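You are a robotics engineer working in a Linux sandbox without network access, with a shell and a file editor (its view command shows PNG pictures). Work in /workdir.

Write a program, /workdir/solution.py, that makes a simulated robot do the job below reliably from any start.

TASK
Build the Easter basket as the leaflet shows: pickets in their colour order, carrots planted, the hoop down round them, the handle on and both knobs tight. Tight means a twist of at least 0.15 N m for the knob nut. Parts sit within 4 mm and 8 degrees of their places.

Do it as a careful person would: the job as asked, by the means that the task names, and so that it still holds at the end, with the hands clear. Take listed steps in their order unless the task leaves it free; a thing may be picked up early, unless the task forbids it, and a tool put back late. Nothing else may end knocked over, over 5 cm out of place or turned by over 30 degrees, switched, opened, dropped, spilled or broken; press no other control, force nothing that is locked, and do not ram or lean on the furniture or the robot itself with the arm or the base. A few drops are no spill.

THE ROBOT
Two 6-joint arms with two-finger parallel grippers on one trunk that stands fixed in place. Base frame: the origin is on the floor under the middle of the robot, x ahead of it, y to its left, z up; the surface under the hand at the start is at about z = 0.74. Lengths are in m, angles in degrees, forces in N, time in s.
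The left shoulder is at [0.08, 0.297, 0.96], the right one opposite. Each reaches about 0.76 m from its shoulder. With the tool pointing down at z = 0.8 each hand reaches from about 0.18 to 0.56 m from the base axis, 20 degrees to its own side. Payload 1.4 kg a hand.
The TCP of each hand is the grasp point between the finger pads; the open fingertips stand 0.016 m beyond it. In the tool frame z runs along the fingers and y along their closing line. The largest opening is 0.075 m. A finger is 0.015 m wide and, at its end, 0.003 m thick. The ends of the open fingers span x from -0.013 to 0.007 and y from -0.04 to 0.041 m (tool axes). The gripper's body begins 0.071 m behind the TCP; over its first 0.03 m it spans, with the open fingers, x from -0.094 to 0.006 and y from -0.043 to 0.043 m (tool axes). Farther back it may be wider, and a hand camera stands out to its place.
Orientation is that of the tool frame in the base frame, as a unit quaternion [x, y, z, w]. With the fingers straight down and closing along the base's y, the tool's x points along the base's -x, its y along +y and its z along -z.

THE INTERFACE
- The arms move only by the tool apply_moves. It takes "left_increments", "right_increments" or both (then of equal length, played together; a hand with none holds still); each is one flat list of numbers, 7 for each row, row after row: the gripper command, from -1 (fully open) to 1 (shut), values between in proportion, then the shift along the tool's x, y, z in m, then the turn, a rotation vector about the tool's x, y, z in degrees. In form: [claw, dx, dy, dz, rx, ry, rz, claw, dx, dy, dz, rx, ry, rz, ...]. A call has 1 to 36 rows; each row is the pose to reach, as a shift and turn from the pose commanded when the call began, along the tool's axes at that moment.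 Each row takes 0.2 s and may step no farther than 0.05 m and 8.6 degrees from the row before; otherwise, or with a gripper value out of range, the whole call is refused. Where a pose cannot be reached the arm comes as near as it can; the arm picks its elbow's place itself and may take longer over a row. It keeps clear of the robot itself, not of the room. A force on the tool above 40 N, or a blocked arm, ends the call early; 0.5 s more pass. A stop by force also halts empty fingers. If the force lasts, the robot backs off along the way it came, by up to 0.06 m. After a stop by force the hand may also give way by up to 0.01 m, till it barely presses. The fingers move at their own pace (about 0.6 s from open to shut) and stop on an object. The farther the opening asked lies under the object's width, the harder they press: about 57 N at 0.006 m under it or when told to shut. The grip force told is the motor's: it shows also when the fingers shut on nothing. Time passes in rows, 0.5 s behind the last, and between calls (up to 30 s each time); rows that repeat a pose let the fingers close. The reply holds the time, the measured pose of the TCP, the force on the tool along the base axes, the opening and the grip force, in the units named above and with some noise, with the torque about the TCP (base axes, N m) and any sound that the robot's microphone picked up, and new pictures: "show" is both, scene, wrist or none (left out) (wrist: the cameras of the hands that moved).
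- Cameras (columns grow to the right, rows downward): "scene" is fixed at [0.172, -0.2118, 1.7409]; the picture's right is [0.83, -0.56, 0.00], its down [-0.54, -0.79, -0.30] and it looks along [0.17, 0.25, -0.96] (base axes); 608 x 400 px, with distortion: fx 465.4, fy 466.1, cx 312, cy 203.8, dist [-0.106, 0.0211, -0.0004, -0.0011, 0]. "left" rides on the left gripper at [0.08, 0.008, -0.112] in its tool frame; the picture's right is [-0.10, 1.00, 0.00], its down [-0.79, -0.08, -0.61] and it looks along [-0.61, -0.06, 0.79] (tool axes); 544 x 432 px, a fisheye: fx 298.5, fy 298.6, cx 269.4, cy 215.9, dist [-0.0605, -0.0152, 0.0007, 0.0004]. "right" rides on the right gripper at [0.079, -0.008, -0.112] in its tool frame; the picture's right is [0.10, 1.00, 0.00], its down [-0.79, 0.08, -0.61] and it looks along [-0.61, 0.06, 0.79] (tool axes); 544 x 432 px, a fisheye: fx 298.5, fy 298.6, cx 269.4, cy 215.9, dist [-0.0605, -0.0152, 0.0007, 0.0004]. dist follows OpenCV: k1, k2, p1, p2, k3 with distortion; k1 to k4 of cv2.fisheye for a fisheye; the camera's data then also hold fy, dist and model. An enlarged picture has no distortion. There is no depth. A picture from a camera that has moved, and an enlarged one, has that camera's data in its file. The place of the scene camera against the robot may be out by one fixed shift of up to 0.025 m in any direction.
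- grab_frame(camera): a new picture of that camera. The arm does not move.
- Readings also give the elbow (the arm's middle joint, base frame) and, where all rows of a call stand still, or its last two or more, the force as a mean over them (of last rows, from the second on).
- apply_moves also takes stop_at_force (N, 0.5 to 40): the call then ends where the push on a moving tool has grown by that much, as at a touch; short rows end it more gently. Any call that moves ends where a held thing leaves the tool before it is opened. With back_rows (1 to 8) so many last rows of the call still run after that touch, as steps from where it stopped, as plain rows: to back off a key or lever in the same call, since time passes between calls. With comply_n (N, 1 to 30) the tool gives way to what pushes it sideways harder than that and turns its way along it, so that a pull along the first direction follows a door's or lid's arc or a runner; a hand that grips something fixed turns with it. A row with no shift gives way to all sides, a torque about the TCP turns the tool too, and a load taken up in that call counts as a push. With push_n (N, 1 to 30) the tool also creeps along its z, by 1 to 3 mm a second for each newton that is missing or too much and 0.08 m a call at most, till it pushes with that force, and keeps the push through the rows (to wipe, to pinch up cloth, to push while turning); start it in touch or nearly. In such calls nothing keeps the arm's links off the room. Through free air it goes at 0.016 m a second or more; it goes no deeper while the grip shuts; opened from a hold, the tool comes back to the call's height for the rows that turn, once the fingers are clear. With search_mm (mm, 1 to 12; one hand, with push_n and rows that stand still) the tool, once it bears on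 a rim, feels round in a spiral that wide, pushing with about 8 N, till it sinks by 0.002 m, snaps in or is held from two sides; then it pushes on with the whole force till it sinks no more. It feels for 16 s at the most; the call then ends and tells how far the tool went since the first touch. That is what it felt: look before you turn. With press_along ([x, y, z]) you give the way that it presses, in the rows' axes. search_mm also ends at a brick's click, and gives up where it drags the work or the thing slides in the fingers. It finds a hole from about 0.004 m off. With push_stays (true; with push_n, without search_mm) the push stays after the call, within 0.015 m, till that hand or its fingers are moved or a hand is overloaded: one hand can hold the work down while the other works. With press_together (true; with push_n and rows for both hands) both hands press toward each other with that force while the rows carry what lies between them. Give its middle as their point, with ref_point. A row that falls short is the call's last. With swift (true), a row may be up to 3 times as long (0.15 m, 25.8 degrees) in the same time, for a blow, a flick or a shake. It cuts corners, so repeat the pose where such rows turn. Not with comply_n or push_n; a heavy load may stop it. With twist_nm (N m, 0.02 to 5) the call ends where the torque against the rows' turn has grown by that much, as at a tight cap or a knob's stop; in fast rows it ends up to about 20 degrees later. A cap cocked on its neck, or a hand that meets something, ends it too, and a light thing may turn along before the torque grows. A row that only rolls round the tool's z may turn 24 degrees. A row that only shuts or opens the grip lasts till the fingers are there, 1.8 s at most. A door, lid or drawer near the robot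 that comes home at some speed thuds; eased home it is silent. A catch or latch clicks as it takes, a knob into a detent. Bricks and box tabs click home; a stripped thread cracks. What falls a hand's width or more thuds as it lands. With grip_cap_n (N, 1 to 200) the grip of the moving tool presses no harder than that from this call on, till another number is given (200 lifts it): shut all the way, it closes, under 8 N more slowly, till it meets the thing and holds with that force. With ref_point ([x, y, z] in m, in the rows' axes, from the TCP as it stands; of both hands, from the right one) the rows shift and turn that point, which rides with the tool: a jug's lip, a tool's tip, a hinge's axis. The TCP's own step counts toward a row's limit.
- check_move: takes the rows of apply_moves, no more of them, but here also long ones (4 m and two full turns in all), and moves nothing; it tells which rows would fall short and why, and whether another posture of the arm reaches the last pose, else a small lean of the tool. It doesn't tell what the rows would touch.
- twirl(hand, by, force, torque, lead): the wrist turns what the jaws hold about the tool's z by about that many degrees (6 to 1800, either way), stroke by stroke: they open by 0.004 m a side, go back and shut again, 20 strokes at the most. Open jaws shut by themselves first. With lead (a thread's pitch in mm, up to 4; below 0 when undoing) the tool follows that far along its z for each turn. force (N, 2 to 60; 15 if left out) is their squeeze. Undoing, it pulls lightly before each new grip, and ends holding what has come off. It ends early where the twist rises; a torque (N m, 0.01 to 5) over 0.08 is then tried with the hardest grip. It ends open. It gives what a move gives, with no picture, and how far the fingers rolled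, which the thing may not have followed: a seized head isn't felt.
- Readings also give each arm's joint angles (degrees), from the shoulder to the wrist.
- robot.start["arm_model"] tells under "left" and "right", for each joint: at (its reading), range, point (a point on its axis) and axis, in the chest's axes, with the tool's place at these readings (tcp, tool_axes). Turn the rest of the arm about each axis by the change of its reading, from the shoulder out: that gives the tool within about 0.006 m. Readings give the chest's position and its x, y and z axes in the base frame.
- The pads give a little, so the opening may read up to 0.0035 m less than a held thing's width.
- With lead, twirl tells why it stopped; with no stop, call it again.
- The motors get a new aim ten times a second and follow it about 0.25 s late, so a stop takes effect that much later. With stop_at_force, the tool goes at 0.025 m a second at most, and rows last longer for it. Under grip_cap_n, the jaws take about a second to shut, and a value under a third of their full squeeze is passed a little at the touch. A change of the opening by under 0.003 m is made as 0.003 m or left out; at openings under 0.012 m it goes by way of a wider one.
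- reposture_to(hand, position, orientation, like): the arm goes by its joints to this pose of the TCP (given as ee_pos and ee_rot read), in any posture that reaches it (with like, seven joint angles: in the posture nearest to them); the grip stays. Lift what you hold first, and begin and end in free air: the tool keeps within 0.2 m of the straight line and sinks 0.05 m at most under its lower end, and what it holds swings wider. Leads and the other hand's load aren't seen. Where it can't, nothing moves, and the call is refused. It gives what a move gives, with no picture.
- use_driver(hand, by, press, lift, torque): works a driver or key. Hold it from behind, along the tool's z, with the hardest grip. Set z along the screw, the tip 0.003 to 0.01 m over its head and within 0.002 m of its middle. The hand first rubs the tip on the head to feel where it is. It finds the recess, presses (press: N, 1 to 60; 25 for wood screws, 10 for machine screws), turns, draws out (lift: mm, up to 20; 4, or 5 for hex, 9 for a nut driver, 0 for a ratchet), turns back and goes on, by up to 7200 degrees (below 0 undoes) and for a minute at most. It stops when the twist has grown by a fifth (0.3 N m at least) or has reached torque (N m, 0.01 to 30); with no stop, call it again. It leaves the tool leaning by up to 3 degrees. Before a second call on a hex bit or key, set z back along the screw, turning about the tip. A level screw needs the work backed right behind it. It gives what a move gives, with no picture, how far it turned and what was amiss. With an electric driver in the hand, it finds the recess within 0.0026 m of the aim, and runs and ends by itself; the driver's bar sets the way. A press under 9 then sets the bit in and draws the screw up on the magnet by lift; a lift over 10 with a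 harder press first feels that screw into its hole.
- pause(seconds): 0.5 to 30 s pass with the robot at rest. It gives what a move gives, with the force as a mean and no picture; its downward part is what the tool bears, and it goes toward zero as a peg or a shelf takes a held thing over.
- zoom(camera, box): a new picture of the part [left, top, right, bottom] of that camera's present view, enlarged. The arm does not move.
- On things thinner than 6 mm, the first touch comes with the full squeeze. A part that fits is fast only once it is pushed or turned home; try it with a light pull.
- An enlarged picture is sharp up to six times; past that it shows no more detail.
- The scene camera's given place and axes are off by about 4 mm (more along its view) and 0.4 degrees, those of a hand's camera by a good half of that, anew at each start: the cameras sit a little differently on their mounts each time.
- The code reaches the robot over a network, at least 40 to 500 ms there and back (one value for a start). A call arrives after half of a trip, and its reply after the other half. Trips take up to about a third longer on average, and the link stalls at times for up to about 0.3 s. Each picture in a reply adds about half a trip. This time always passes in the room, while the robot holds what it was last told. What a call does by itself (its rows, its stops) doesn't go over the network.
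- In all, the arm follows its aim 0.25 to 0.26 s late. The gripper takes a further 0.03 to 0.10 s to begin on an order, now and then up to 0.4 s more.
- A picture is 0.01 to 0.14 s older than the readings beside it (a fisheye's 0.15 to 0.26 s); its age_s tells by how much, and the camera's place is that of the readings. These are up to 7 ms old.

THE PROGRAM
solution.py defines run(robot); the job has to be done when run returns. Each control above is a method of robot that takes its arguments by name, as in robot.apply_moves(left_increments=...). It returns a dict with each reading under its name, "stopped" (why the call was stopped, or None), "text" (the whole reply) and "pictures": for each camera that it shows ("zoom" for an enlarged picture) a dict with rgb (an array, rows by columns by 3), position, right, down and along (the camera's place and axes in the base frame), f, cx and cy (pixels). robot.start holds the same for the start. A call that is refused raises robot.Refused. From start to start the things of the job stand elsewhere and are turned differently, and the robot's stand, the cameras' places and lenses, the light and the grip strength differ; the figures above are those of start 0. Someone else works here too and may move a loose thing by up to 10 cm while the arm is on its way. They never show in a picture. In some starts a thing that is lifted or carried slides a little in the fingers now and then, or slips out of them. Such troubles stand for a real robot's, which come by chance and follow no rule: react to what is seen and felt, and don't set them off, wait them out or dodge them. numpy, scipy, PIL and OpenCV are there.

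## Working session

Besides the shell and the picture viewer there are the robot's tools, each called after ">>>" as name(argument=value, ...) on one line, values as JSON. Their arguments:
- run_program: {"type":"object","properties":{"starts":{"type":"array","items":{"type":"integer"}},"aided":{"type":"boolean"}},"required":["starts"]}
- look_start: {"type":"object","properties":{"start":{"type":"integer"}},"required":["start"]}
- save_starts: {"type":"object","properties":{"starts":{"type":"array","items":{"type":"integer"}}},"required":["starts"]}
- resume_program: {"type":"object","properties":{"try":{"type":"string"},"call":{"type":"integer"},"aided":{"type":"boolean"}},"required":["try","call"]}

Start 0 reads:
clock: 0.0
left_ee_pos: [0.304, 0.2549, 0.9653]
left_ee_rot: [0.0, 1.0, 0.003, 0.005]
left_force: [-0.4, 0.5, 0.0]
left_moment: [0.02, 0.01, 0.0]
left_width: 0.075
left_grip_force: 0.1
left_joint angles: [9.1, 3.8, 0.0, 103.9, 71.7, 90.4, 9.1]
left_elbow: [0.097, 0.294, 1.2231]
right_ee_pos: [0.2688, -0.0453, 0.9657]
right_ee_rot: [-0.002, 1.0, 0.007, 0.001]
right_force: [0.0, 0.1, -0.3]
right_moment: [0.03, 0.03, 0.0]
right_width: 0.075
right_grip_force: 0.2
right_joint angles: [45.0, 18.6, 0.0, 86.1, 74.7, 89.5, 44.8]
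right_elbow: [0.1341, -0.2258, 1.2102]
chest position: [-0.0001, -0.0001, 0.96]
chest axes: [[1.0, -0.0002, 0.0], [0.0002, 1.0, 0.0], [0.0, 0.0, 1.0]]
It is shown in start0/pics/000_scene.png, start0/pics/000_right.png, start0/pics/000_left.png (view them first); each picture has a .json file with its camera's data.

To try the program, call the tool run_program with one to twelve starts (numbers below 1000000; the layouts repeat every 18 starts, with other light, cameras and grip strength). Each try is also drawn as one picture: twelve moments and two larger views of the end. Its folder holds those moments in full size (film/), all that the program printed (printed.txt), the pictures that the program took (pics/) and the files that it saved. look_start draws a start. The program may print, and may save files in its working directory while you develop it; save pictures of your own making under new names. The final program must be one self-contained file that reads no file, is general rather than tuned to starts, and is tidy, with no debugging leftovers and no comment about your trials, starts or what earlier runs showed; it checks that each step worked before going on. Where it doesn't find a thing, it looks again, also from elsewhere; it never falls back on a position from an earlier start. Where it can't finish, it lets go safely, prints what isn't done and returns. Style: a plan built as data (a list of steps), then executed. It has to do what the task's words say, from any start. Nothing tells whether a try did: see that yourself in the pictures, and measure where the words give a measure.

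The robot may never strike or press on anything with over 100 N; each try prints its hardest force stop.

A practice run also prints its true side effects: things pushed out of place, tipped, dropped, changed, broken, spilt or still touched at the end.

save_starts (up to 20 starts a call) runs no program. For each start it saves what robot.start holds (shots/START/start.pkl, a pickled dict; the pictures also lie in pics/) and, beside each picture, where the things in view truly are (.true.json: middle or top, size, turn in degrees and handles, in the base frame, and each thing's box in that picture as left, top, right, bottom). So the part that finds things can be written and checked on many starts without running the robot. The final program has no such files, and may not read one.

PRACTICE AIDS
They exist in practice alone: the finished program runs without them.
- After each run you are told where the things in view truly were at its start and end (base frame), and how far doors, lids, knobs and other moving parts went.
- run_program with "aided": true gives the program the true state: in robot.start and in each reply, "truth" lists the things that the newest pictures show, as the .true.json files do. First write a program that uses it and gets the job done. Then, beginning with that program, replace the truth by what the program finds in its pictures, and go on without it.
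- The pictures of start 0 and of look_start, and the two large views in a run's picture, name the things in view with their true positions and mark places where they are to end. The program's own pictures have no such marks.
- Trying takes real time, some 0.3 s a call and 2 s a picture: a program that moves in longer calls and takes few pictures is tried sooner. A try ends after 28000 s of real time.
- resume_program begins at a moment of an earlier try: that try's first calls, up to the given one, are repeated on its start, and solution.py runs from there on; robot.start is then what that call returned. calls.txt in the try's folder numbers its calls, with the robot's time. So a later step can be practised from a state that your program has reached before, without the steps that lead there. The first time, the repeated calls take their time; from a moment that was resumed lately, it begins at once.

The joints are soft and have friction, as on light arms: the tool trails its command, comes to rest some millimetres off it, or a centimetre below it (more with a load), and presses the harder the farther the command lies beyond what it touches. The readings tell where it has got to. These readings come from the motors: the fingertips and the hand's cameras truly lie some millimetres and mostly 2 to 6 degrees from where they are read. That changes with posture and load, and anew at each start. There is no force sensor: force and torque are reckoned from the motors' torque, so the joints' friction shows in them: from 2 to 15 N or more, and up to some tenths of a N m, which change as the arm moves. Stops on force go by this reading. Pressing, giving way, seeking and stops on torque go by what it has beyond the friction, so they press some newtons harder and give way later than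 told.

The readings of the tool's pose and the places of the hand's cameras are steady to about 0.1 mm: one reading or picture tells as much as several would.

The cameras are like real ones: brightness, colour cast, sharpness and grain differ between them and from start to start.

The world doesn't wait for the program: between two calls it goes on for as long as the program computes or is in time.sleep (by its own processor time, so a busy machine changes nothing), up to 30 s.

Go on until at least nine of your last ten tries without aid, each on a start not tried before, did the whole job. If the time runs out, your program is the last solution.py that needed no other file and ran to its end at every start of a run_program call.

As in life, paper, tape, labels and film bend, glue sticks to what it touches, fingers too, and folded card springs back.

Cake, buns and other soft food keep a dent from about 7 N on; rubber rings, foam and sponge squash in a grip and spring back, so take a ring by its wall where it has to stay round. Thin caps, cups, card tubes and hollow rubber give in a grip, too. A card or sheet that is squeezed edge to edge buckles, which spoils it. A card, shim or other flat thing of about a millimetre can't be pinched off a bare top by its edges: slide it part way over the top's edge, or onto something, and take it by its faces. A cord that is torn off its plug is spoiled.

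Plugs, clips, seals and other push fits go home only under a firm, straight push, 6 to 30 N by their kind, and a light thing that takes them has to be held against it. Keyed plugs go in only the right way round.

```bash
cd /workdir; ls -laR . | head -100; nproc; free -g; python3 -c "import numpy, scipy, cv2, PIL; print(numpy.__version__, scipy.__version__, cv2.__version__, PIL.__version__)"; python3 --version
```

```text
.:
total 16
drwxr-xr-x  4 agent agent 4096 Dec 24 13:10 .
drwxr-xr-x 22 root  root  4096 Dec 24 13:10 ..
drwxr-xr-x  2 agent agent 4096 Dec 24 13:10 pics
drwxr-xr-x  3 agent agent 4096 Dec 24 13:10 start0

./pics:
total 8
drwxr-xr-x 2 agent agent 4096 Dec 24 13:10 .
drwxr-xr-x 4 agent agent 4096 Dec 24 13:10 ..

./start0:
total 12
drwxr-xr-x 3 agent agent 4096 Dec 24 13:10 .
drwxr-xr-x 4 agent agent 4096 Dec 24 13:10 ..
drwxr-xr-x 2 agent agent 4096 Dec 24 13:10 pics

./start0/pics:
total 984
drwxr-xr-x 2 agent agent   4096 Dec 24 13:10 .
drwxr-xr-x 3 agent agent   4096 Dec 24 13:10 ..
-rw-r--r-- 1 agent agent    275 Jan  1  1970 000_left.json
-rw-r--r-- 1 agent agent 293788 Jan  1  1970 000_left.png
-rw-r--r-- 1 agent agent    276 Jan  1  1970 000_right.json
-rw-r--r-- 1 agent agent 310078 Jan  1  1970 000_right.png
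-rw-r--r-- 1 agent agent    276 Jan  1  1970 000_scene.json
-rw-r--r-- 1 agent agent 380896 Jan  1  1970 000_scene.png
2
               total        used        free      shared  buff/cache   available
Mem:               3           0           3           0           0           3
Swap:              0           0           0
2.3.5 1.16.1 4.12.0 12.3.0
Python 3.13.15
```

View /workdir/start0/pics/000_scene.png

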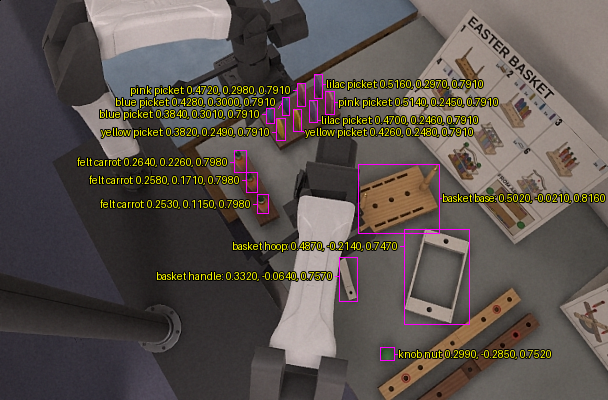

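View /workdir/start0/pics/000_right.png

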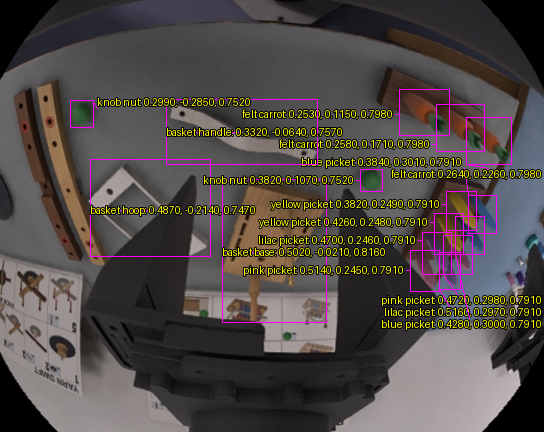

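View /workdir/start0/pics/000_left.png

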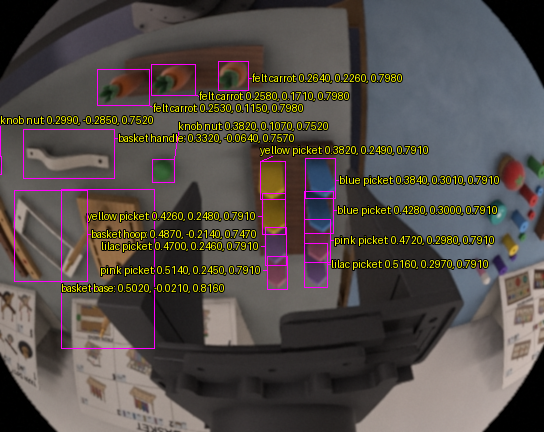

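>>> save_starts(starts=[0,1,2,3,4,5,6,7,8,9,10,11,12,13,14,15,16,17])

```text
shots/0: start.pkl, pics/000_scene.true.json, pics/000_right.true.json, pics/000_left.true.json
shots/1: start.pkl, pics/000_scene.true.json, pics/000_right.true.json, pics/000_left.true.json
shots/2: start.pkl, pics/000_scene.true.json, pics/000_right.true.json, pics/000_left.true.json
shots/3: start.pkl, pics/000_scene.true.json, pics/000_right.true.json, pics/000_left.true.json
shots/4: start.pkl, pics/000_scene.true.json, pics/000_right.true.json, pics/000_left.true.json
shots/5: start.pkl, pics/000_scene.true.json, pics/000_right.true.json, pics/000_left.true.json
shots/6: start.pkl, pics/000_scene.true.json, pics/000_right.true.json, pics/000_left.true.json
shots/7: start.pkl, pics/000_scene.true.json, pics/000_right.true.json, pics/000_left.true.json
shots/8: start.pkl, pics/000_scene.true.json, pics/000_right.true.json, pics/000_left.true.json
shots/9: start.pkl, pics/000_scene.true.json, pics/000_right.true.json, pics/000_left.true.json
shots/10: start.pkl, pics/000_scene.true.json, pics/000_right.true.json, pics/000_left.true.json
shots/11: start.pkl, pics/000_scene.true.json, pics/000_right.true.json, pics/000_left.true.json
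shots/12: start.pkl, pics/000_scene.true.json, pics/000_right.true.json, pics/000_left.true.json
shots/13: start.pkl, pics/000_scene.true.json, pics/000_right.true.json, pics/000_left.true.json
shots/14: start.pkl, pics/000_scene.true.json, pics/000_right.true.json, pics/000_left.true.json
shots/15: start.pkl, pics/000_scene.true.json, pics/000_right.true.json, pics/000_left.true.json
shots/16: start.pkl, pics/000_scene.true.json, pics/000_right.true.json, pics/000_left.true.json
shots/17: start.pkl, pics/000_scene.true.json, pics/000_right.true.json, pics/000_left.true.json
```

```bash
cd /workdir; cat start0/pics/*.json
```

```text
{"position": [0.2237, 0.2626, 1.0752], "right": [0.098, 0.9952, 0.0076], "down": [0.7794, -0.0815, 0.6212], "along": [0.6188, -0.0549, -0.7836], "f": 298.5, "cx": 269.4, "cy": 215.9, "fy": 298.6, "dist": [-0.0605, -0.0152, 0.0007, 0.0004], "model": "fisheye", "age_s": 0.236}{"position": [0.1895, -0.0546, 1.0769], "right": [-0.1008, 0.9948, 0.0144], "down": [0.7852, 0.0707, 0.6151], "along": [0.6109, 0.0734, -0.7883], "f": 298.5, "cx": 269.4, "cy": 215.9, "fy": 298.6, "dist": [-0.0605, -0.0152, 0.0007, 0.0004], "model": "fisheye", "age_s": 0.217}{"position": [0.172, -0.2118, 1.7409], "right": [0.8276, -0.5612, 0.0], "down": [-0.536, -0.7905, -0.2963], "along": [0.1663, 0.2452, -0.9551], "f": 465.4, "cx": 312.0, "cy": 203.8, "fy": 466.1, "dist": [-0.106, 0.0211, -0.0004, -0.0011, 0], "model": "radial", "age_s": 0.087}
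```

```bash
cd /workdir; ls -R shots/0; cat shots/0/pics/000_scene.true.json; echo; python3 -c "
import pickle
d=pickle.load(open('shots/0/start.pkl','rb'))
for k,v in d.items():
    if k=='pictures':
        for c,p in v.items(): print(c,{a:(b if a!='rgb' else b.shape) for a,b in p.items()})
    else: print(k,':',v)
"
```

```text
shots/0:
pics
start.pkl

shots/0/pics:
000_left.json
000_left.png
000_left.true.json
000_right.json
000_right.png
000_right.true.json
000_scene.json
000_scene.png
000_scene.true.json
{"time_s": 0.0, "things": [{"name": "basket base", "centre": [0.502, -0.021, 0.816], "size": [0.184, 0.108, 0.152], "yaw": 167.0, "tilt": 0, "foot_top_z": [0.74, 0.892], "box": [358, 164, 439, 233]}, {"name": "pink picket", "centre": [0.472, 0.298, 0.791], "size": [0.025, 0.005, 0.091], "yaw": -92.0, "tilt": 0, "foot_top_z": [0.746, 0.837], "box": [297, 83, 305, 106]}, {"name": "yellow picket", "centre": [0.426, 0.248, 0.791], "size": [0.025, 0.005, 0.091], "yaw": -92.0, "tilt": 0, "foot_top_z": [0.746, 0.837], "box": [293, 109, 301, 131]}, {"name": "blue picket", "centre": [0.384, 0.301, 0.791], "size": [0.025, 0.005, 0.091], "yaw": -92.0, "tilt": 0, "foot_top_z": [0.746, 0.837], "box": [266, 108, 274, 123]}, {"name": "lilac picket", "centre": [0.516, 0.297, 0.791], "size": [0.025, 0.005, 0.091], "yaw": -92.0, "tilt": 0, "foot_top_z": [0.746, 0.837], "box": [314, 74, 322, 98]}, {"name": "lilac picket", "centre": [0.47, 0.246, 0.791], "size": [0.025, 0.005, 0.091], "yaw": -92.0, "tilt": 0, "foot_top_z": [0.746, 0.837], "box": [309, 100, 317, 122]}, {"name": "blue picket", "centre": [0.428, 0.3, 0.791], "size": [0.025, 0.005, 0.091], "yaw": -92.0, "tilt": 0, "foot_top_z": [0.746, 0.837], "box": [282, 97, 289, 115]}, {"name": "yellow picket", "centre": [0.382, 0.249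, 0.791], "size": [0.025, 0.005, 0.091], "yaw": -92.0, "tilt": 0, "foot_top_z": [0.746, 0.837], "box": [276, 118, 285, 140]}, {"name": "pink picket", "centre": [0.514, 0.245, 0.791], "size": [0.025, 0.005, 0.091], "yaw": -92.0, "tilt": 0, "foot_top_z": [0.746, 0.837], "box": [325, 91, 334, 114]}, {"name": "felt carrot", "centre": [0.264, 0.226, 0.798], "size": [0.023, 0.023, 0.103], "yaw": -96.0, "tilt": 0, "foot_top_z": [0.746, 0.849], "box": [234, 150, 246, 172]}, {"name": "felt carrot", "centre": [0.258, 0.171, 0.798], "size": [0.023, 0.023, 0.103], "yaw": -96.0, "tilt": 0, "foot_top_z": [0.746, 0.849], "box": [246, 172, 257, 192]}, {"name": "felt carrot", "centre": [0.253, 0.115, 0.798], "size": [0.023, 0.023, 0.103], "yaw": -96.0, "tilt": 0, "foot_top_z": [0.746, 0.849], "box": [257, 194, 268, 213]}, {"name": "basket hoop", "centre": [0.487, -0.214, 0.747], "size": [0.184, 0.103, 0.014], "yaw": -142.0, "tilt": 0, "foot_top_z": [0.74, 0.754], "box": [404, 229, 469, 324]}, {"name": "basket handle", "centre": [0.332, -0.064, 0.757], "size": [0.184, 0.018, 0.034], "yaw": 73.0, "tilt": 0, "foot_top_z": [0.74, 0.774], "box": [339, 257, 357, 301]}, {"name": "knob nut", "centre": [0.299, -0.285, 0.752], "size": [0.027, 0.027, 0.023], "yaw": -61.0, "tilt": 0, "foot_top_z": [0.74, 0.763], "box": [380, 347, 394, 360]}, {"name": "knob nut", "centre": [0.382, 0.107, 0.752], "size": [0.027, 0.027, 0.023], "yaw": 103.0, "tilt": 0, "foot_top_z": [0.74, 0.763]}]}
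stopped : None
text : clock: 0.0
left_ee_pos: [0.304, 0.2549, 0.9653]
left_ee_rot: [0.0, 1.0, 0.003, 0.005]
left_force: [-0.4, 0.5, 0.0]
left_moment: [0.02, 0.01, 0.0]
left_width: 0.075
left_grip_force: 0.1
left_joint angles: [9.1, 3.8, 0.0, 103.9, 71.7, 90.4, 9.1]
left_elbow: [0.097, 0.294, 1.2231]
right_ee_pos: [0.2688, -0.0453, 0.9657]
right_ee_rot: [-0.002, 1.0, 0.007, 0.001]
right_force: [0.0, 0.1, -0.3]
right_moment: [0.03, 0.03, 0.0]
right_width: 0.075
right_grip_force: 0.2
right_joint angles: [45.0, 18.6, 0.0, 86.1, 74.7, 89.5, 44.8]
right_elbow: [0.1341, -0.2258, 1.2102]
chest position: [-0.0001, -0.0001, 0.96]
chest axes: [[1.0, -0.0002, 0.0], [0.0002, 1.0, 0.0], [0.0, 0.0, 1.0]]
clock : 0.0
left_ee_pos : [0.304, 0.2549, 0.9653]
left_ee_rot : [0.0, 1.0, 0.003, 0.005]
left_force : [-0.4, 0.5, 0.0]
left_moment : [0.02, 0.01, 0.0]
left_width : 0.075
left_grip_force : 0.1
left_joint angles : [9.1, 3.8, 0.0, 103.9, 71.7, 90.4, 9.1]
left_elbow : [0.097, 0.294, 1.2231]
right_ee_pos : [0.2688, -0.0453, 0.9657]
right_ee_rot : [-0.002, 1.0, 0.007, 0.001]
right_force : [0.0, 0.1, -0.3]
right_moment : [0.03, 0.03, 0.0]
right_width : 0.075
right_grip_force : 0.2
right_joint angles : [45.0, 18.6, 0.0, 86.1, 74.7, 89.5, 44.8]
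right_elbow : [0.1341, -0.2258, 1.2102]
chest position : [-0.0001, -0.0001, 0.96]
chest axes : [[1.0, -0.0002, 0.0], [0.0002, 1.0, 0.0], [0.0, 0.0, 1.0]]
scene {'position': array([ 0.172 , -0.2118,  1.7409]), 'right': array([ 0.8276, -0.5612,  0.    ]), 'down': array([-0.536 , -0.7905, -0.2963]), 'along': array([ 0.1663,  0.2452, -0.9551]), 'f': 465.4, 'cx': 312.0, 'cy': 203.8, 'fy': 466.1, 'dist': array([-0.106 ,  0.0211, -0.0004, -0.0011,  0.    ]), 'model': 'radial', 'age_s': 0.087, 'rgb': (400, 608, 3)}
right {'position': array([ 0.1895, -0.0546,  1.0769]), 'right': array([-0.1008,  0.9948,  0.0144]), 'down': array([0.7852, 0.0707, 0.6151]), 'along': array([ 0.6109,  0.0734, -0.7883]), 'f': 298.5, 'cx': 269.4, 'cy': 215.9, 'fy': 298.6, 'dist': array([-0.0605, -0.0152,  0.0007,  0.0004]), 'model': 'fisheye', 'age_s': 0.217, 'rgb': (432, 544, 3)}
left {'position': array([0.2237, 0.2626, 1.0752]), 'right': array([0.098 , 0.9952, 0.0076]), 'down': array([ 0.7794, -0.0815,  0.6212]), 'along': array([ 0.6188, -0.0549, -0.7836]), 'f': 298.5, 'cx': 269.4, 'cy': 215.9, 'fy': 298.6, 'dist': array([-0.0605, -0.0152,  0.0007,  0.0004]), 'model': 'fisheye', 'age_s': 0.236, 'rgb': (432, 544, 3)}
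arm_model : {'left': {'at': [9.13, 3.81, 0.0, 103.91, 71.72, 90.41, 9.1], 'range': [[-148.0, 173.0], [-88.0, 118.0], [0.0, 0.0], [2.0, 175.0], [-88.0, 88.0], [2.0, 178.0], [-118.0, 118.0]], 'point': [[0.06, 0.3, -0.0409], [0.0797, 0.2968, 0.0], [0.0797, 0.2968, 0.0], [0.0971, 0.294, 0.2634], [0.3455, 0.2541, 0.246], [0.3852, 0.2478, 0.1724], [0.3466, 0.2542, 0.1367]], 'axis': [[0.0, 0.0, -1.0], [0.1586, 0.9873, 0.0], [0.0, 0.0, 0.0], [0.1586, 0.9873, 0.0], [0.1586, 0.9873, 0.0], [0.9873, -0.1586, 0.0099], [-0.0109, -0.0055, 0.9999]], 'slides': [False, False, False, False, False, False, False], 'tcp': [0.304, 0.2549, 0.0053], 'tool_axes': [[-0.9999, 0.0004, -0.0109], [0.0003, 1.0, 0.0055], [0.0109, 0.0055, -0.9999]]}, 'right': {'at': [44.98, 18.6, 0.0, 86.09, 74.72, 89.48, 44.8], 'range': [[-148.0, 173.0], [-88.0, 118.0], [0.0, 0.0], [2.0, 175.0], [-88.0, 88.0], [2.0, 178.0], [-118.0, 118.0]], 'point': [[0.06, -0.3, -0.0409], [0.0741, -0.2858, 0.0], [0.0741, -0.2858, 0.0], [0.1337, -0.2263, 0.2502], [0.3121, -0.0481, 0.2461], [0.3406, -0.0196, 0.1726], [0.3127, -0.047, 0.1369]], 'axis': [[0.0, 0.0, 1.0], [-0.7069, 0.7073, 0.0], [0.0, 0.0, 0.0], [-0.7069, 0.7073, 0.0], [-0.7069, 0.7073, 0.0], [-0.7073, -0.7068, -0.0103], [0.0009, 0.0137, -0.9999]], 'slides': [False, False, False, False, False, False, False], 'tcp': [0.2688, -0.0454, 0.0058], 'tool_axes': [[-1.0, -0.0032, -0.0009], [-0.0032, 0.9999, 0.0137], [0.0009, 0.0137, -0.9999]]}}
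```

View /workdir/shots/0/pics/000_scene.png

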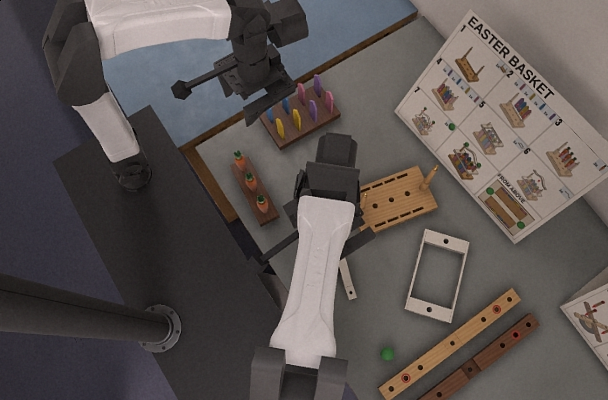

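```bash
cd /workdir; mkdir -p v; cat > sheet.py <<'E'
import sys
from PIL import Image, ImageDraw
def sheet(paths,out,cols,scale=1.0,labels=None):
    ims=[Image.open(p).convert('RGB') if isinstance(p,str) else Image.fromarray(p) for p in paths]
    w=int(max(i.width for i in ims)*scale);h=int(max(i.height for i in ims)*scale)
    rows=(len(ims)+cols-1)//cols
    S=Image.new('RGB',(w*cols,h*rows))
    for k,i in enumerate(ims):
        i=i.resize((int(i.width*scale),int(i.height*scale)),Image.LANCZOS)
        ImageDraw.Draw(i).text((3,3),labels[k] if labels else (paths[k][-40:] if isinstance(paths[k],str) else str(k)),fill=(255,255,0))
        S.paste(i,((k%cols)*w,(k//cols)*h))
    S.save(out)
if __name__=='__main__':
    sheet(sys.argv[4:],sys.argv[1],int(sys.argv[2]),float(sys.argv[3]))
E
python3 sheet.py v/s1.png 3 1 shots/{0,1,2,3,4,5,6,7,8}/pics/000_scene.png; python3 sheet.py v/s2.png 3 1 shots/{9,10,11,12,13,14,15,16,17}/pics/000_scene.png
cat > solution.py <<'E'
import numpy as np
from PIL import Image
def run(robot):
    print([a for a in dir(robot) if not a.startswith('__')])
    for i,b in enumerate([[390,5,608,245],[440,30,540,110],[480,60,580,140],[508,100,608,190],[400,60,500,150],[440,110,540,200],[470,160,570,245],[350,155,450,240],[395,220,475,330],[255,65,345,155],[220,140,290,230]]):
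        r=robot.zoom(camera='scene',box=b)
        p=r['pictures']['zoom']
        print(r.keys(),{k:(v if k!='rgb' else v.shape) for k,v in p.items()})
        print(r['text'])
E
```

```text
(no output)
```

View /workdir/v/s1.png

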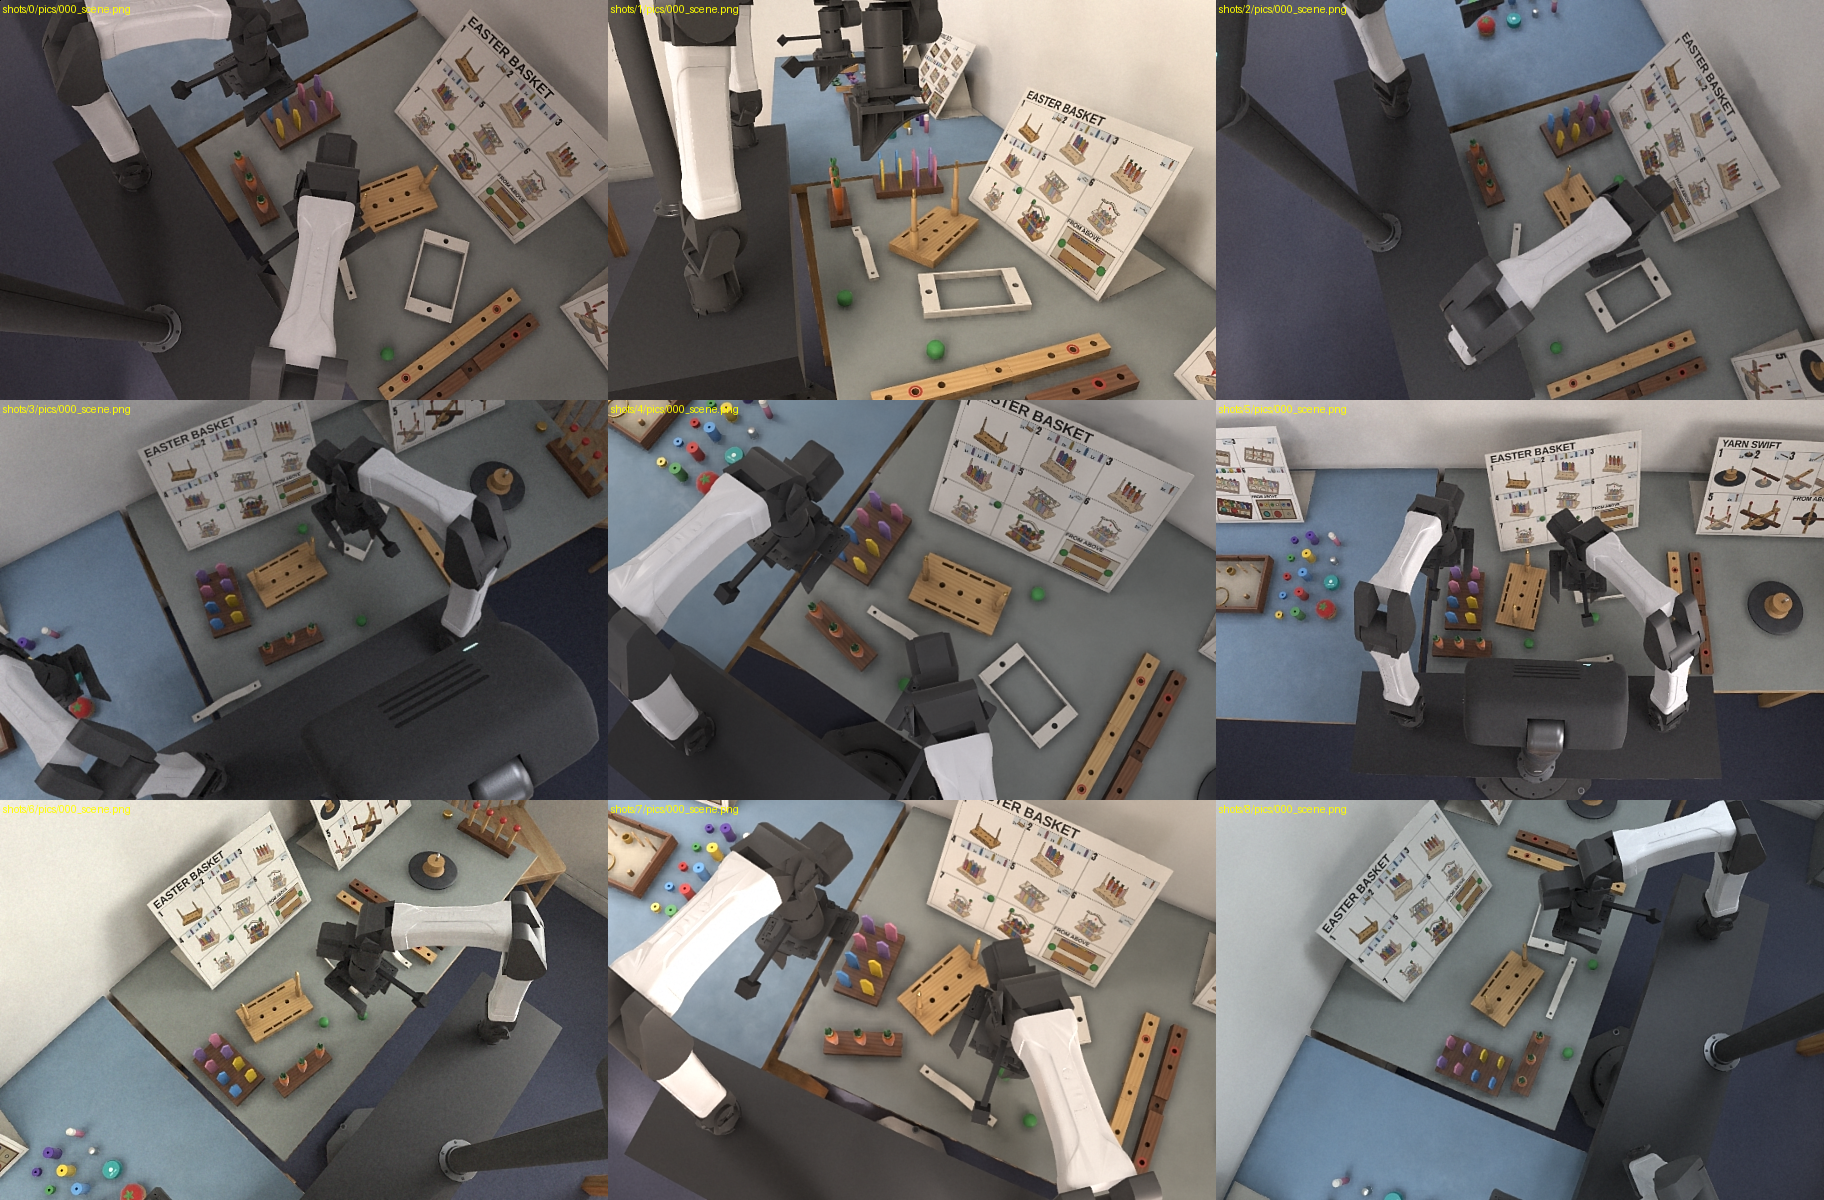

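View /workdir/v/s2.png

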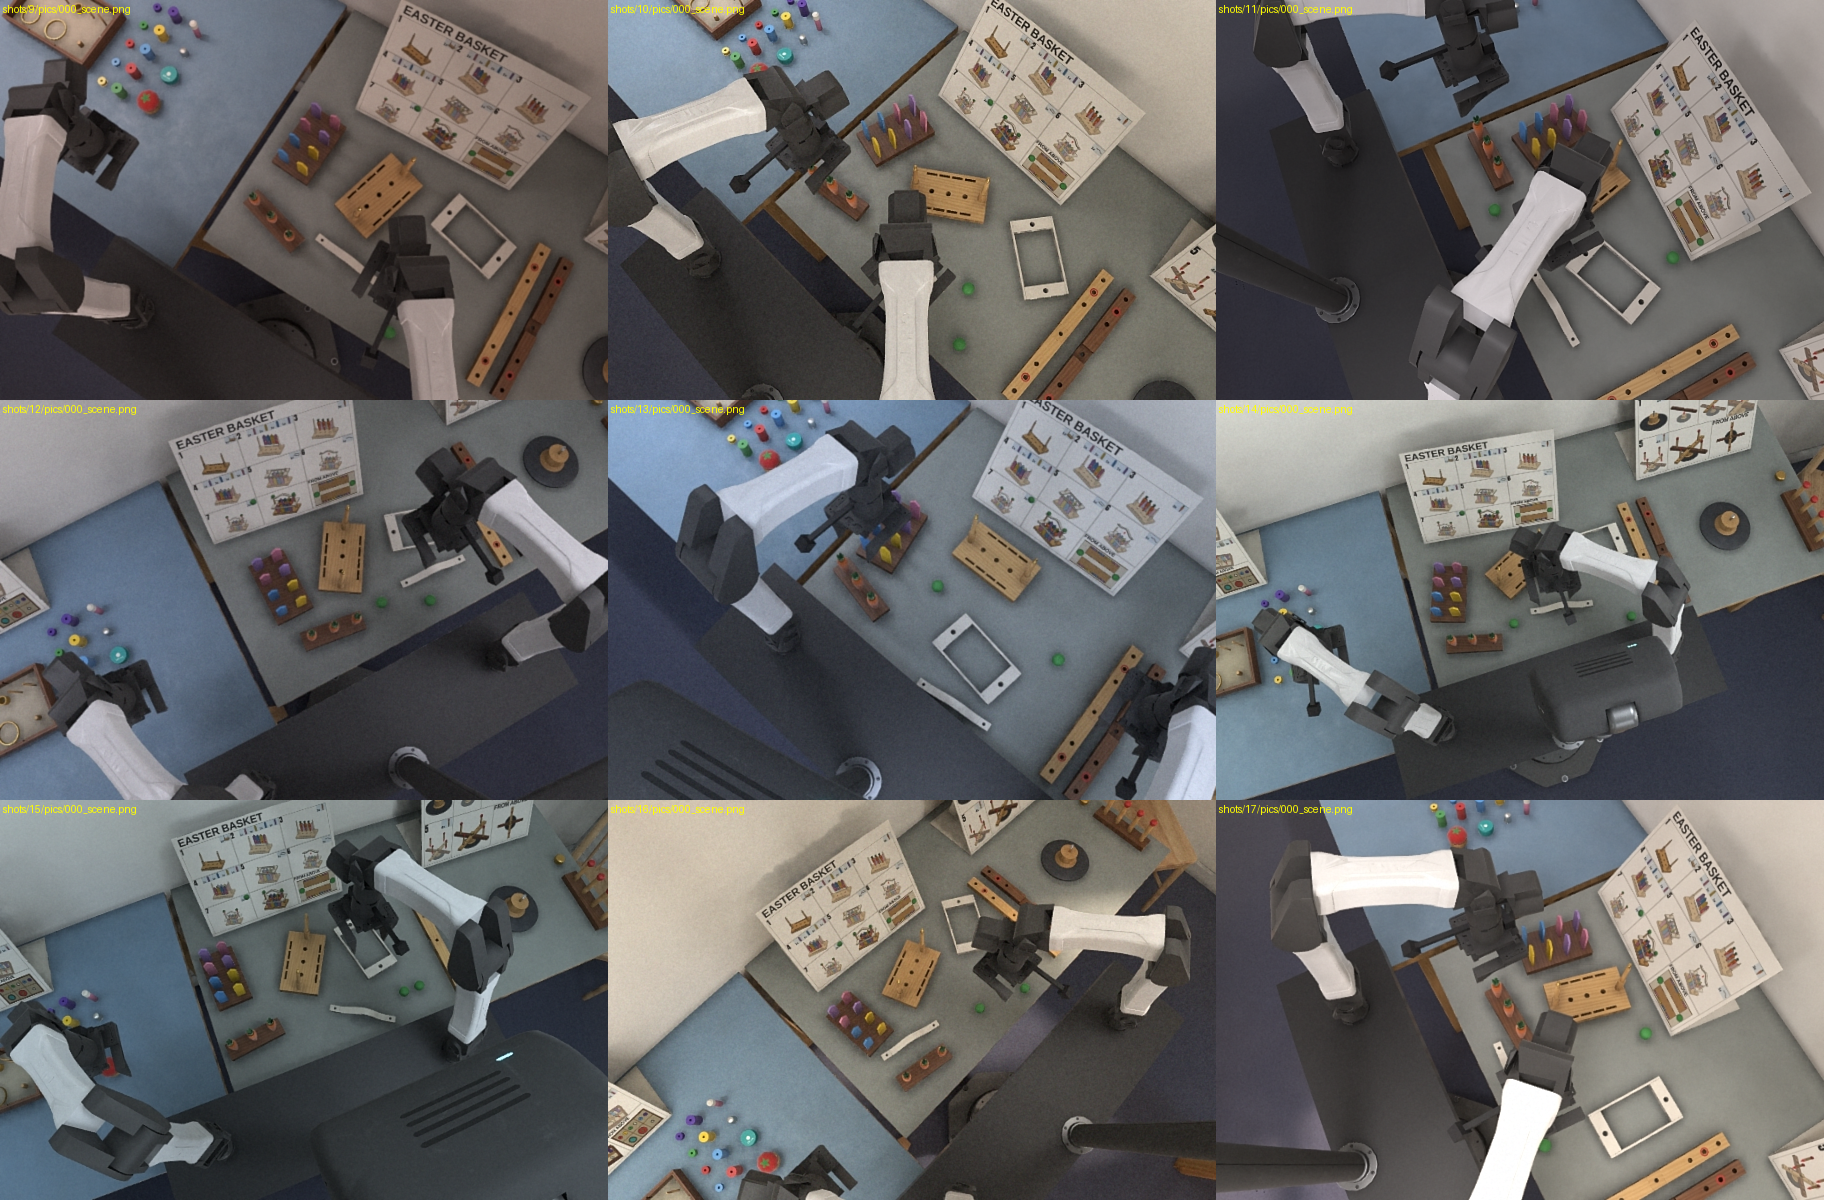

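>>> run_program(starts=[0], aided=true)

```text
start 0: the program ran to its end; ended at 4 s after 11 calls; force stops 0; side effects: none; picture: runs/002_start0/film.png
truly, at the start (base frame, m): basket base middle [0.502, -0.021, 0.816], turned 167.0 degrees; pink picket middle [0.472, 0.298, 0.791], turned -92.0 degrees; yellow picket middle [0.426, 0.248, 0.791], turned -92.0 degrees; blue picket middle [0.384, 0.301, 0.791], turned -92.0 degrees; lilac picket middle [0.516, 0.297, 0.791], turned -92.0 degrees; lilac picket middle [0.47, 0.246, 0.791], turned -92.0 degrees; blue picket middle [0.428, 0.3, 0.791], turned -92.0 degrees; yellow picket middle [0.382, 0.249, 0.791], turned -92.0 degrees; pink picket middle [0.514, 0.245, 0.791], turned -92.0 degrees; felt carrot middle [0.264, 0.226, 0.798], turned -96.0 degrees; felt carrot middle [0.258, 0.171, 0.798], turned -96.0 degrees; felt carrot middle [0.253, 0.115, 0.798], turned -96.0 degrees; basket hoop middle [0.487, -0.214, 0.747], turned -142.0 degrees; basket handle middle [0.332, -0.064, 0.757], turned 73.0 degrees; knob nut middle [0.299, -0.285, 0.752], turned -61.0 degrees; knob nut middle [0.382, 0.107, 0.752], turned 103.0 degrees
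truly, at the end (base frame, m): basket base middle [0.502, -0.021, 0.816], turned 167.0 degrees; pink picket middle [0.472, 0.298, 0.791], turned -92.0 degrees; yellow picket middle [0.426, 0.248, 0.791], turned -92.0 degrees; blue picket middle [0.384, 0.301, 0.791], turned -92.0 degrees; lilac picket middle [0.516, 0.297, 0.791], turned -92.0 degrees; lilac picket middle [0.47, 0.246, 0.791], turned -92.0 degrees; blue picket middle [0.428, 0.3, 0.791], turned -92.0 degrees; yellow picket middle [0.382, 0.249, 0.791], turned -92.0 degrees; pink picket middle [0.514, 0.245, 0.791], turned -92.0 degrees; felt carrot middle [0.264, 0.226, 0.798], turned -96.0 degrees; felt carrot middle [0.258, 0.171, 0.798], turned -96.0 degrees; felt carrot middle [0.253, 0.115, 0.798], turned -96.0 degrees; basket hoop middle [0.487, -0.214, 0.747], turned -142.0 degrees; basket handle middle [0.332, -0.064, 0.757], turned 73.0 degrees; knob nut middle [0.299, -0.285, 0.752], turned -61.0 degrees; knob nut middle [0.382, 0.107, 0.752], turned 103.0 degrees
 608, 3)}
4.24 times; it has an f, cx and cy of its own
dict_keys(['stopped', 'text', '4.28 times; it has an f, cx and cy of its own', 'truth', 'pictures']) {'position': array([ 0.172 , -0.2118,  1.7409]), 'right': array([ 0.8276, -0.5612,  0.    ]), 'down': array([-0.536 , -0.7905, -0.2963]), 'along': array([ 0.1663,  0.2452, -0.9551]), 'f': 1992.0, 'cx': -476.2, 'cy': 413.2, 'age_s': 0.096, 'rgb': (397, 608, 3)}
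4.28 times; it has an f, cx and cy of its own
dict_keys(['stopped', 'text', '4.52 times; it has an f, cx and cy of its own', 'truth', 'pictures']) {'position': array([ 0.172 , -0.2118,  1.7409]), 'right': array([ 0.8276, -0.5612,  0.    ]), 'down': array([-0.536 , -0.7905, -0.2963]), 'along': array([ 0.1663,  0.2452, -0.9551]), 'f': 2101.3, 'cx': -661.4, 'cy': 204.1, 'age_s': 0.1, 'rgb': (397, 608, 3)}
4.52 times; it has an f, cx and cy of its own
dict_keys(['stopped', 'text', '4.63 times; it has an f, cx and cy of its own', 'truth', 'pictures']) {'position': array([ 0.172 , -0.2118,  1.7409]), 'right': array([ 0.8276, -0.5612,  0.    ]), 'down': array([-0.536 , -0.7905, -0.2963]), 'along': array([ 0.1663,  0.2452, -0.9551]), 'f': 2152.7, 'cx': -106.9, 'cy': 227.7, 'age_s': 0.094, 'rgb': (397, 608, 3)}
4.63 times; it has an f, cx and cy of its own
dict_keys(['stopped', 'text', '3.52 times; it has an f, cx and cy of its own', 'truth', 'pictures']) {'position': array([ 0.172 , -0.2118,  1.7409]), 'right': array([ 0.8276, -0.5612,  0.    ]), 'down': array([-0.536 , -0.7905, -0.2963]), 'along': array([ 0.1663,  0.2452, -0.9551]), 'f': 1638.9, 'cx': -136.4, 'cy': -57.2, 'age_s': 0.099, 'rgb': (397, 608, 3)}
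3.52 times; it has an f, cx and cy of its own
dict_keys(['stopped', 'text', '4.35 times; it has an f, cx and cy of its own', 'truth', 'pictures']) {'position': array([ 0.172 , -0.2118,  1.7409]), 'right': array([ 0.8276, -0.5612,  0.    ]), 'down': array([-0.536 , -0.7905, -0.2963]), 'along': array([ 0.1663,  0.2452, -0.9551]), 'f': 2024.6, 'cx': 356.5, 'cy': 609.0, 'age_s': 0.083, 'rgb': (397, 608, 3)}
4.35 times; it has an f, cx and cy of its own
dict_keys(['stopped', 'text', '4.39 times; it has an f, cx and cy of its own', 'truth', 'pictures']) {'position': array([ 0.172 , -0.2118,  1.7409]), 'right': array([ 0.8276, -0.5612,  0.    ]), 'down': array([-0.536 , -0.7905, -0.2963]), 'along': array([ 0.1663,  0.2452, -0.9551]), 'f': 2044.2, 'cx': 555.2, 'cy': 281.3, 'age_s': 0.098, 'rgb': (397, 608, 3)}
4.39 times; it has an f, cx and cy of its own
```

```bash
cd /workdir; ls runs/002_start0 runs/002_start0/pics; head -c 1500 runs/002_start0/printed.txt; cat runs/002_start0/calls.txt; python3 sheet.py v/z1.png 3 1 $(ls runs/002_start0/pics/*zoom*.png | head -9)
```

```text
runs/002_start0:
calls.txt
film
film.png
pics
printed.txt
solution.py

runs/002_start0/pics:
000_left.json
000_left.png
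000_right.json
000_right.png
000_scene.json
000_scene.png
001_zoom.json
001_zoom.png
002_zoom.json
002_zoom.png
003_zoom.json
003_zoom.png
004_zoom.json
004_zoom.png
005_zoom.json
005_zoom.png
006_zoom.json
006_zoom.png
007_zoom.json
007_zoom.png
008_zoom.json
008_zoom.png
009_zoom.json
009_zoom.png
010_zoom.json
010_zoom.png
011_zoom.json
011_zoom.png
['Refused', '_answer', '_n', 'start']
dict_keys(['stopped', 'text', '1.56 times; it has an f, cx and cy of its own', 'truth', 'pictures']) {'position': array([ 0.172 , -0.2118,  1.7409]), 'right': array([ 0.8276, -0.5612,  0.    ]), 'down': array([-0.536 , -0.7905, -0.2963]), 'along': array([ 0.1663,  0.2452, -0.9551]), 'f': 724.7, 'cx': 89.4, 'cy': 329.4, 'age_s': 0.104, 'rgb': (397, 608, 3)}
1.56 times; it has an f, cx and cy of its own
dict_keys(['stopped', 'text', '4.61 times; it has an f, cx and cy of its own', 'truth', 'pictures']) {'position': array([ 0.172 , -0.2118,  1.7409]), 'right': array([ 0.8276, -0.5612,  0.    ]), 'down': array([-0.536 , -0.7905, -0.2963]), 'along': array([ 0.1663,  0.2452, -0.9551]), 'f': 2146.2, 'cx': -543.6, 'cy': 833.9, 'age_s': 0.075, 'rgb': (397, 608, 3)}
4.61 times; it has an f, cx and cy of its own
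dict_keys(['stopped', 'text', '4.63 times; it has an f, cx and cy of its own', 'truth', 'pictures']) {'position': array([ 0.172 , -0.2118,  1.7409]), 'right': array([ 0.8276, -0.5612,  0.    ]), 'down': array([-0.536 , -0.7905, -0.2963]), 'along': array([ 0.1663,  0.2452, -0.9551]), 'f': 2155.0, 'cx': -742.7, 'cy': 696.5, 'age_s': 0.103, 'rgb': (397, 608, 3)}
4.63 times; it has an f, cx and cy of its own
dict_keys(['stopped', 'text', '4.18 times; it has an f, cx and cy of its own', 'truth', 'pictures']) {'position': array([ 0.172 , -0.2118,  1.7409]), 'right': array([ 0.8276, -0.5612,  0.    ]), 'down': array([-0.536 , -0.7905, -0.2963]), 'a1 0.1 s zoom
2 0.5 s zoom
3 0.9 s zoom
4 1.2 s zoom
5 1.6 s zoom
6 2.0 s zoom
7 2.3 s zoom
8 2.7 s zoom
9 3.1 s zoom
10 3.4 s zoom
11 3.8 s zoom
```

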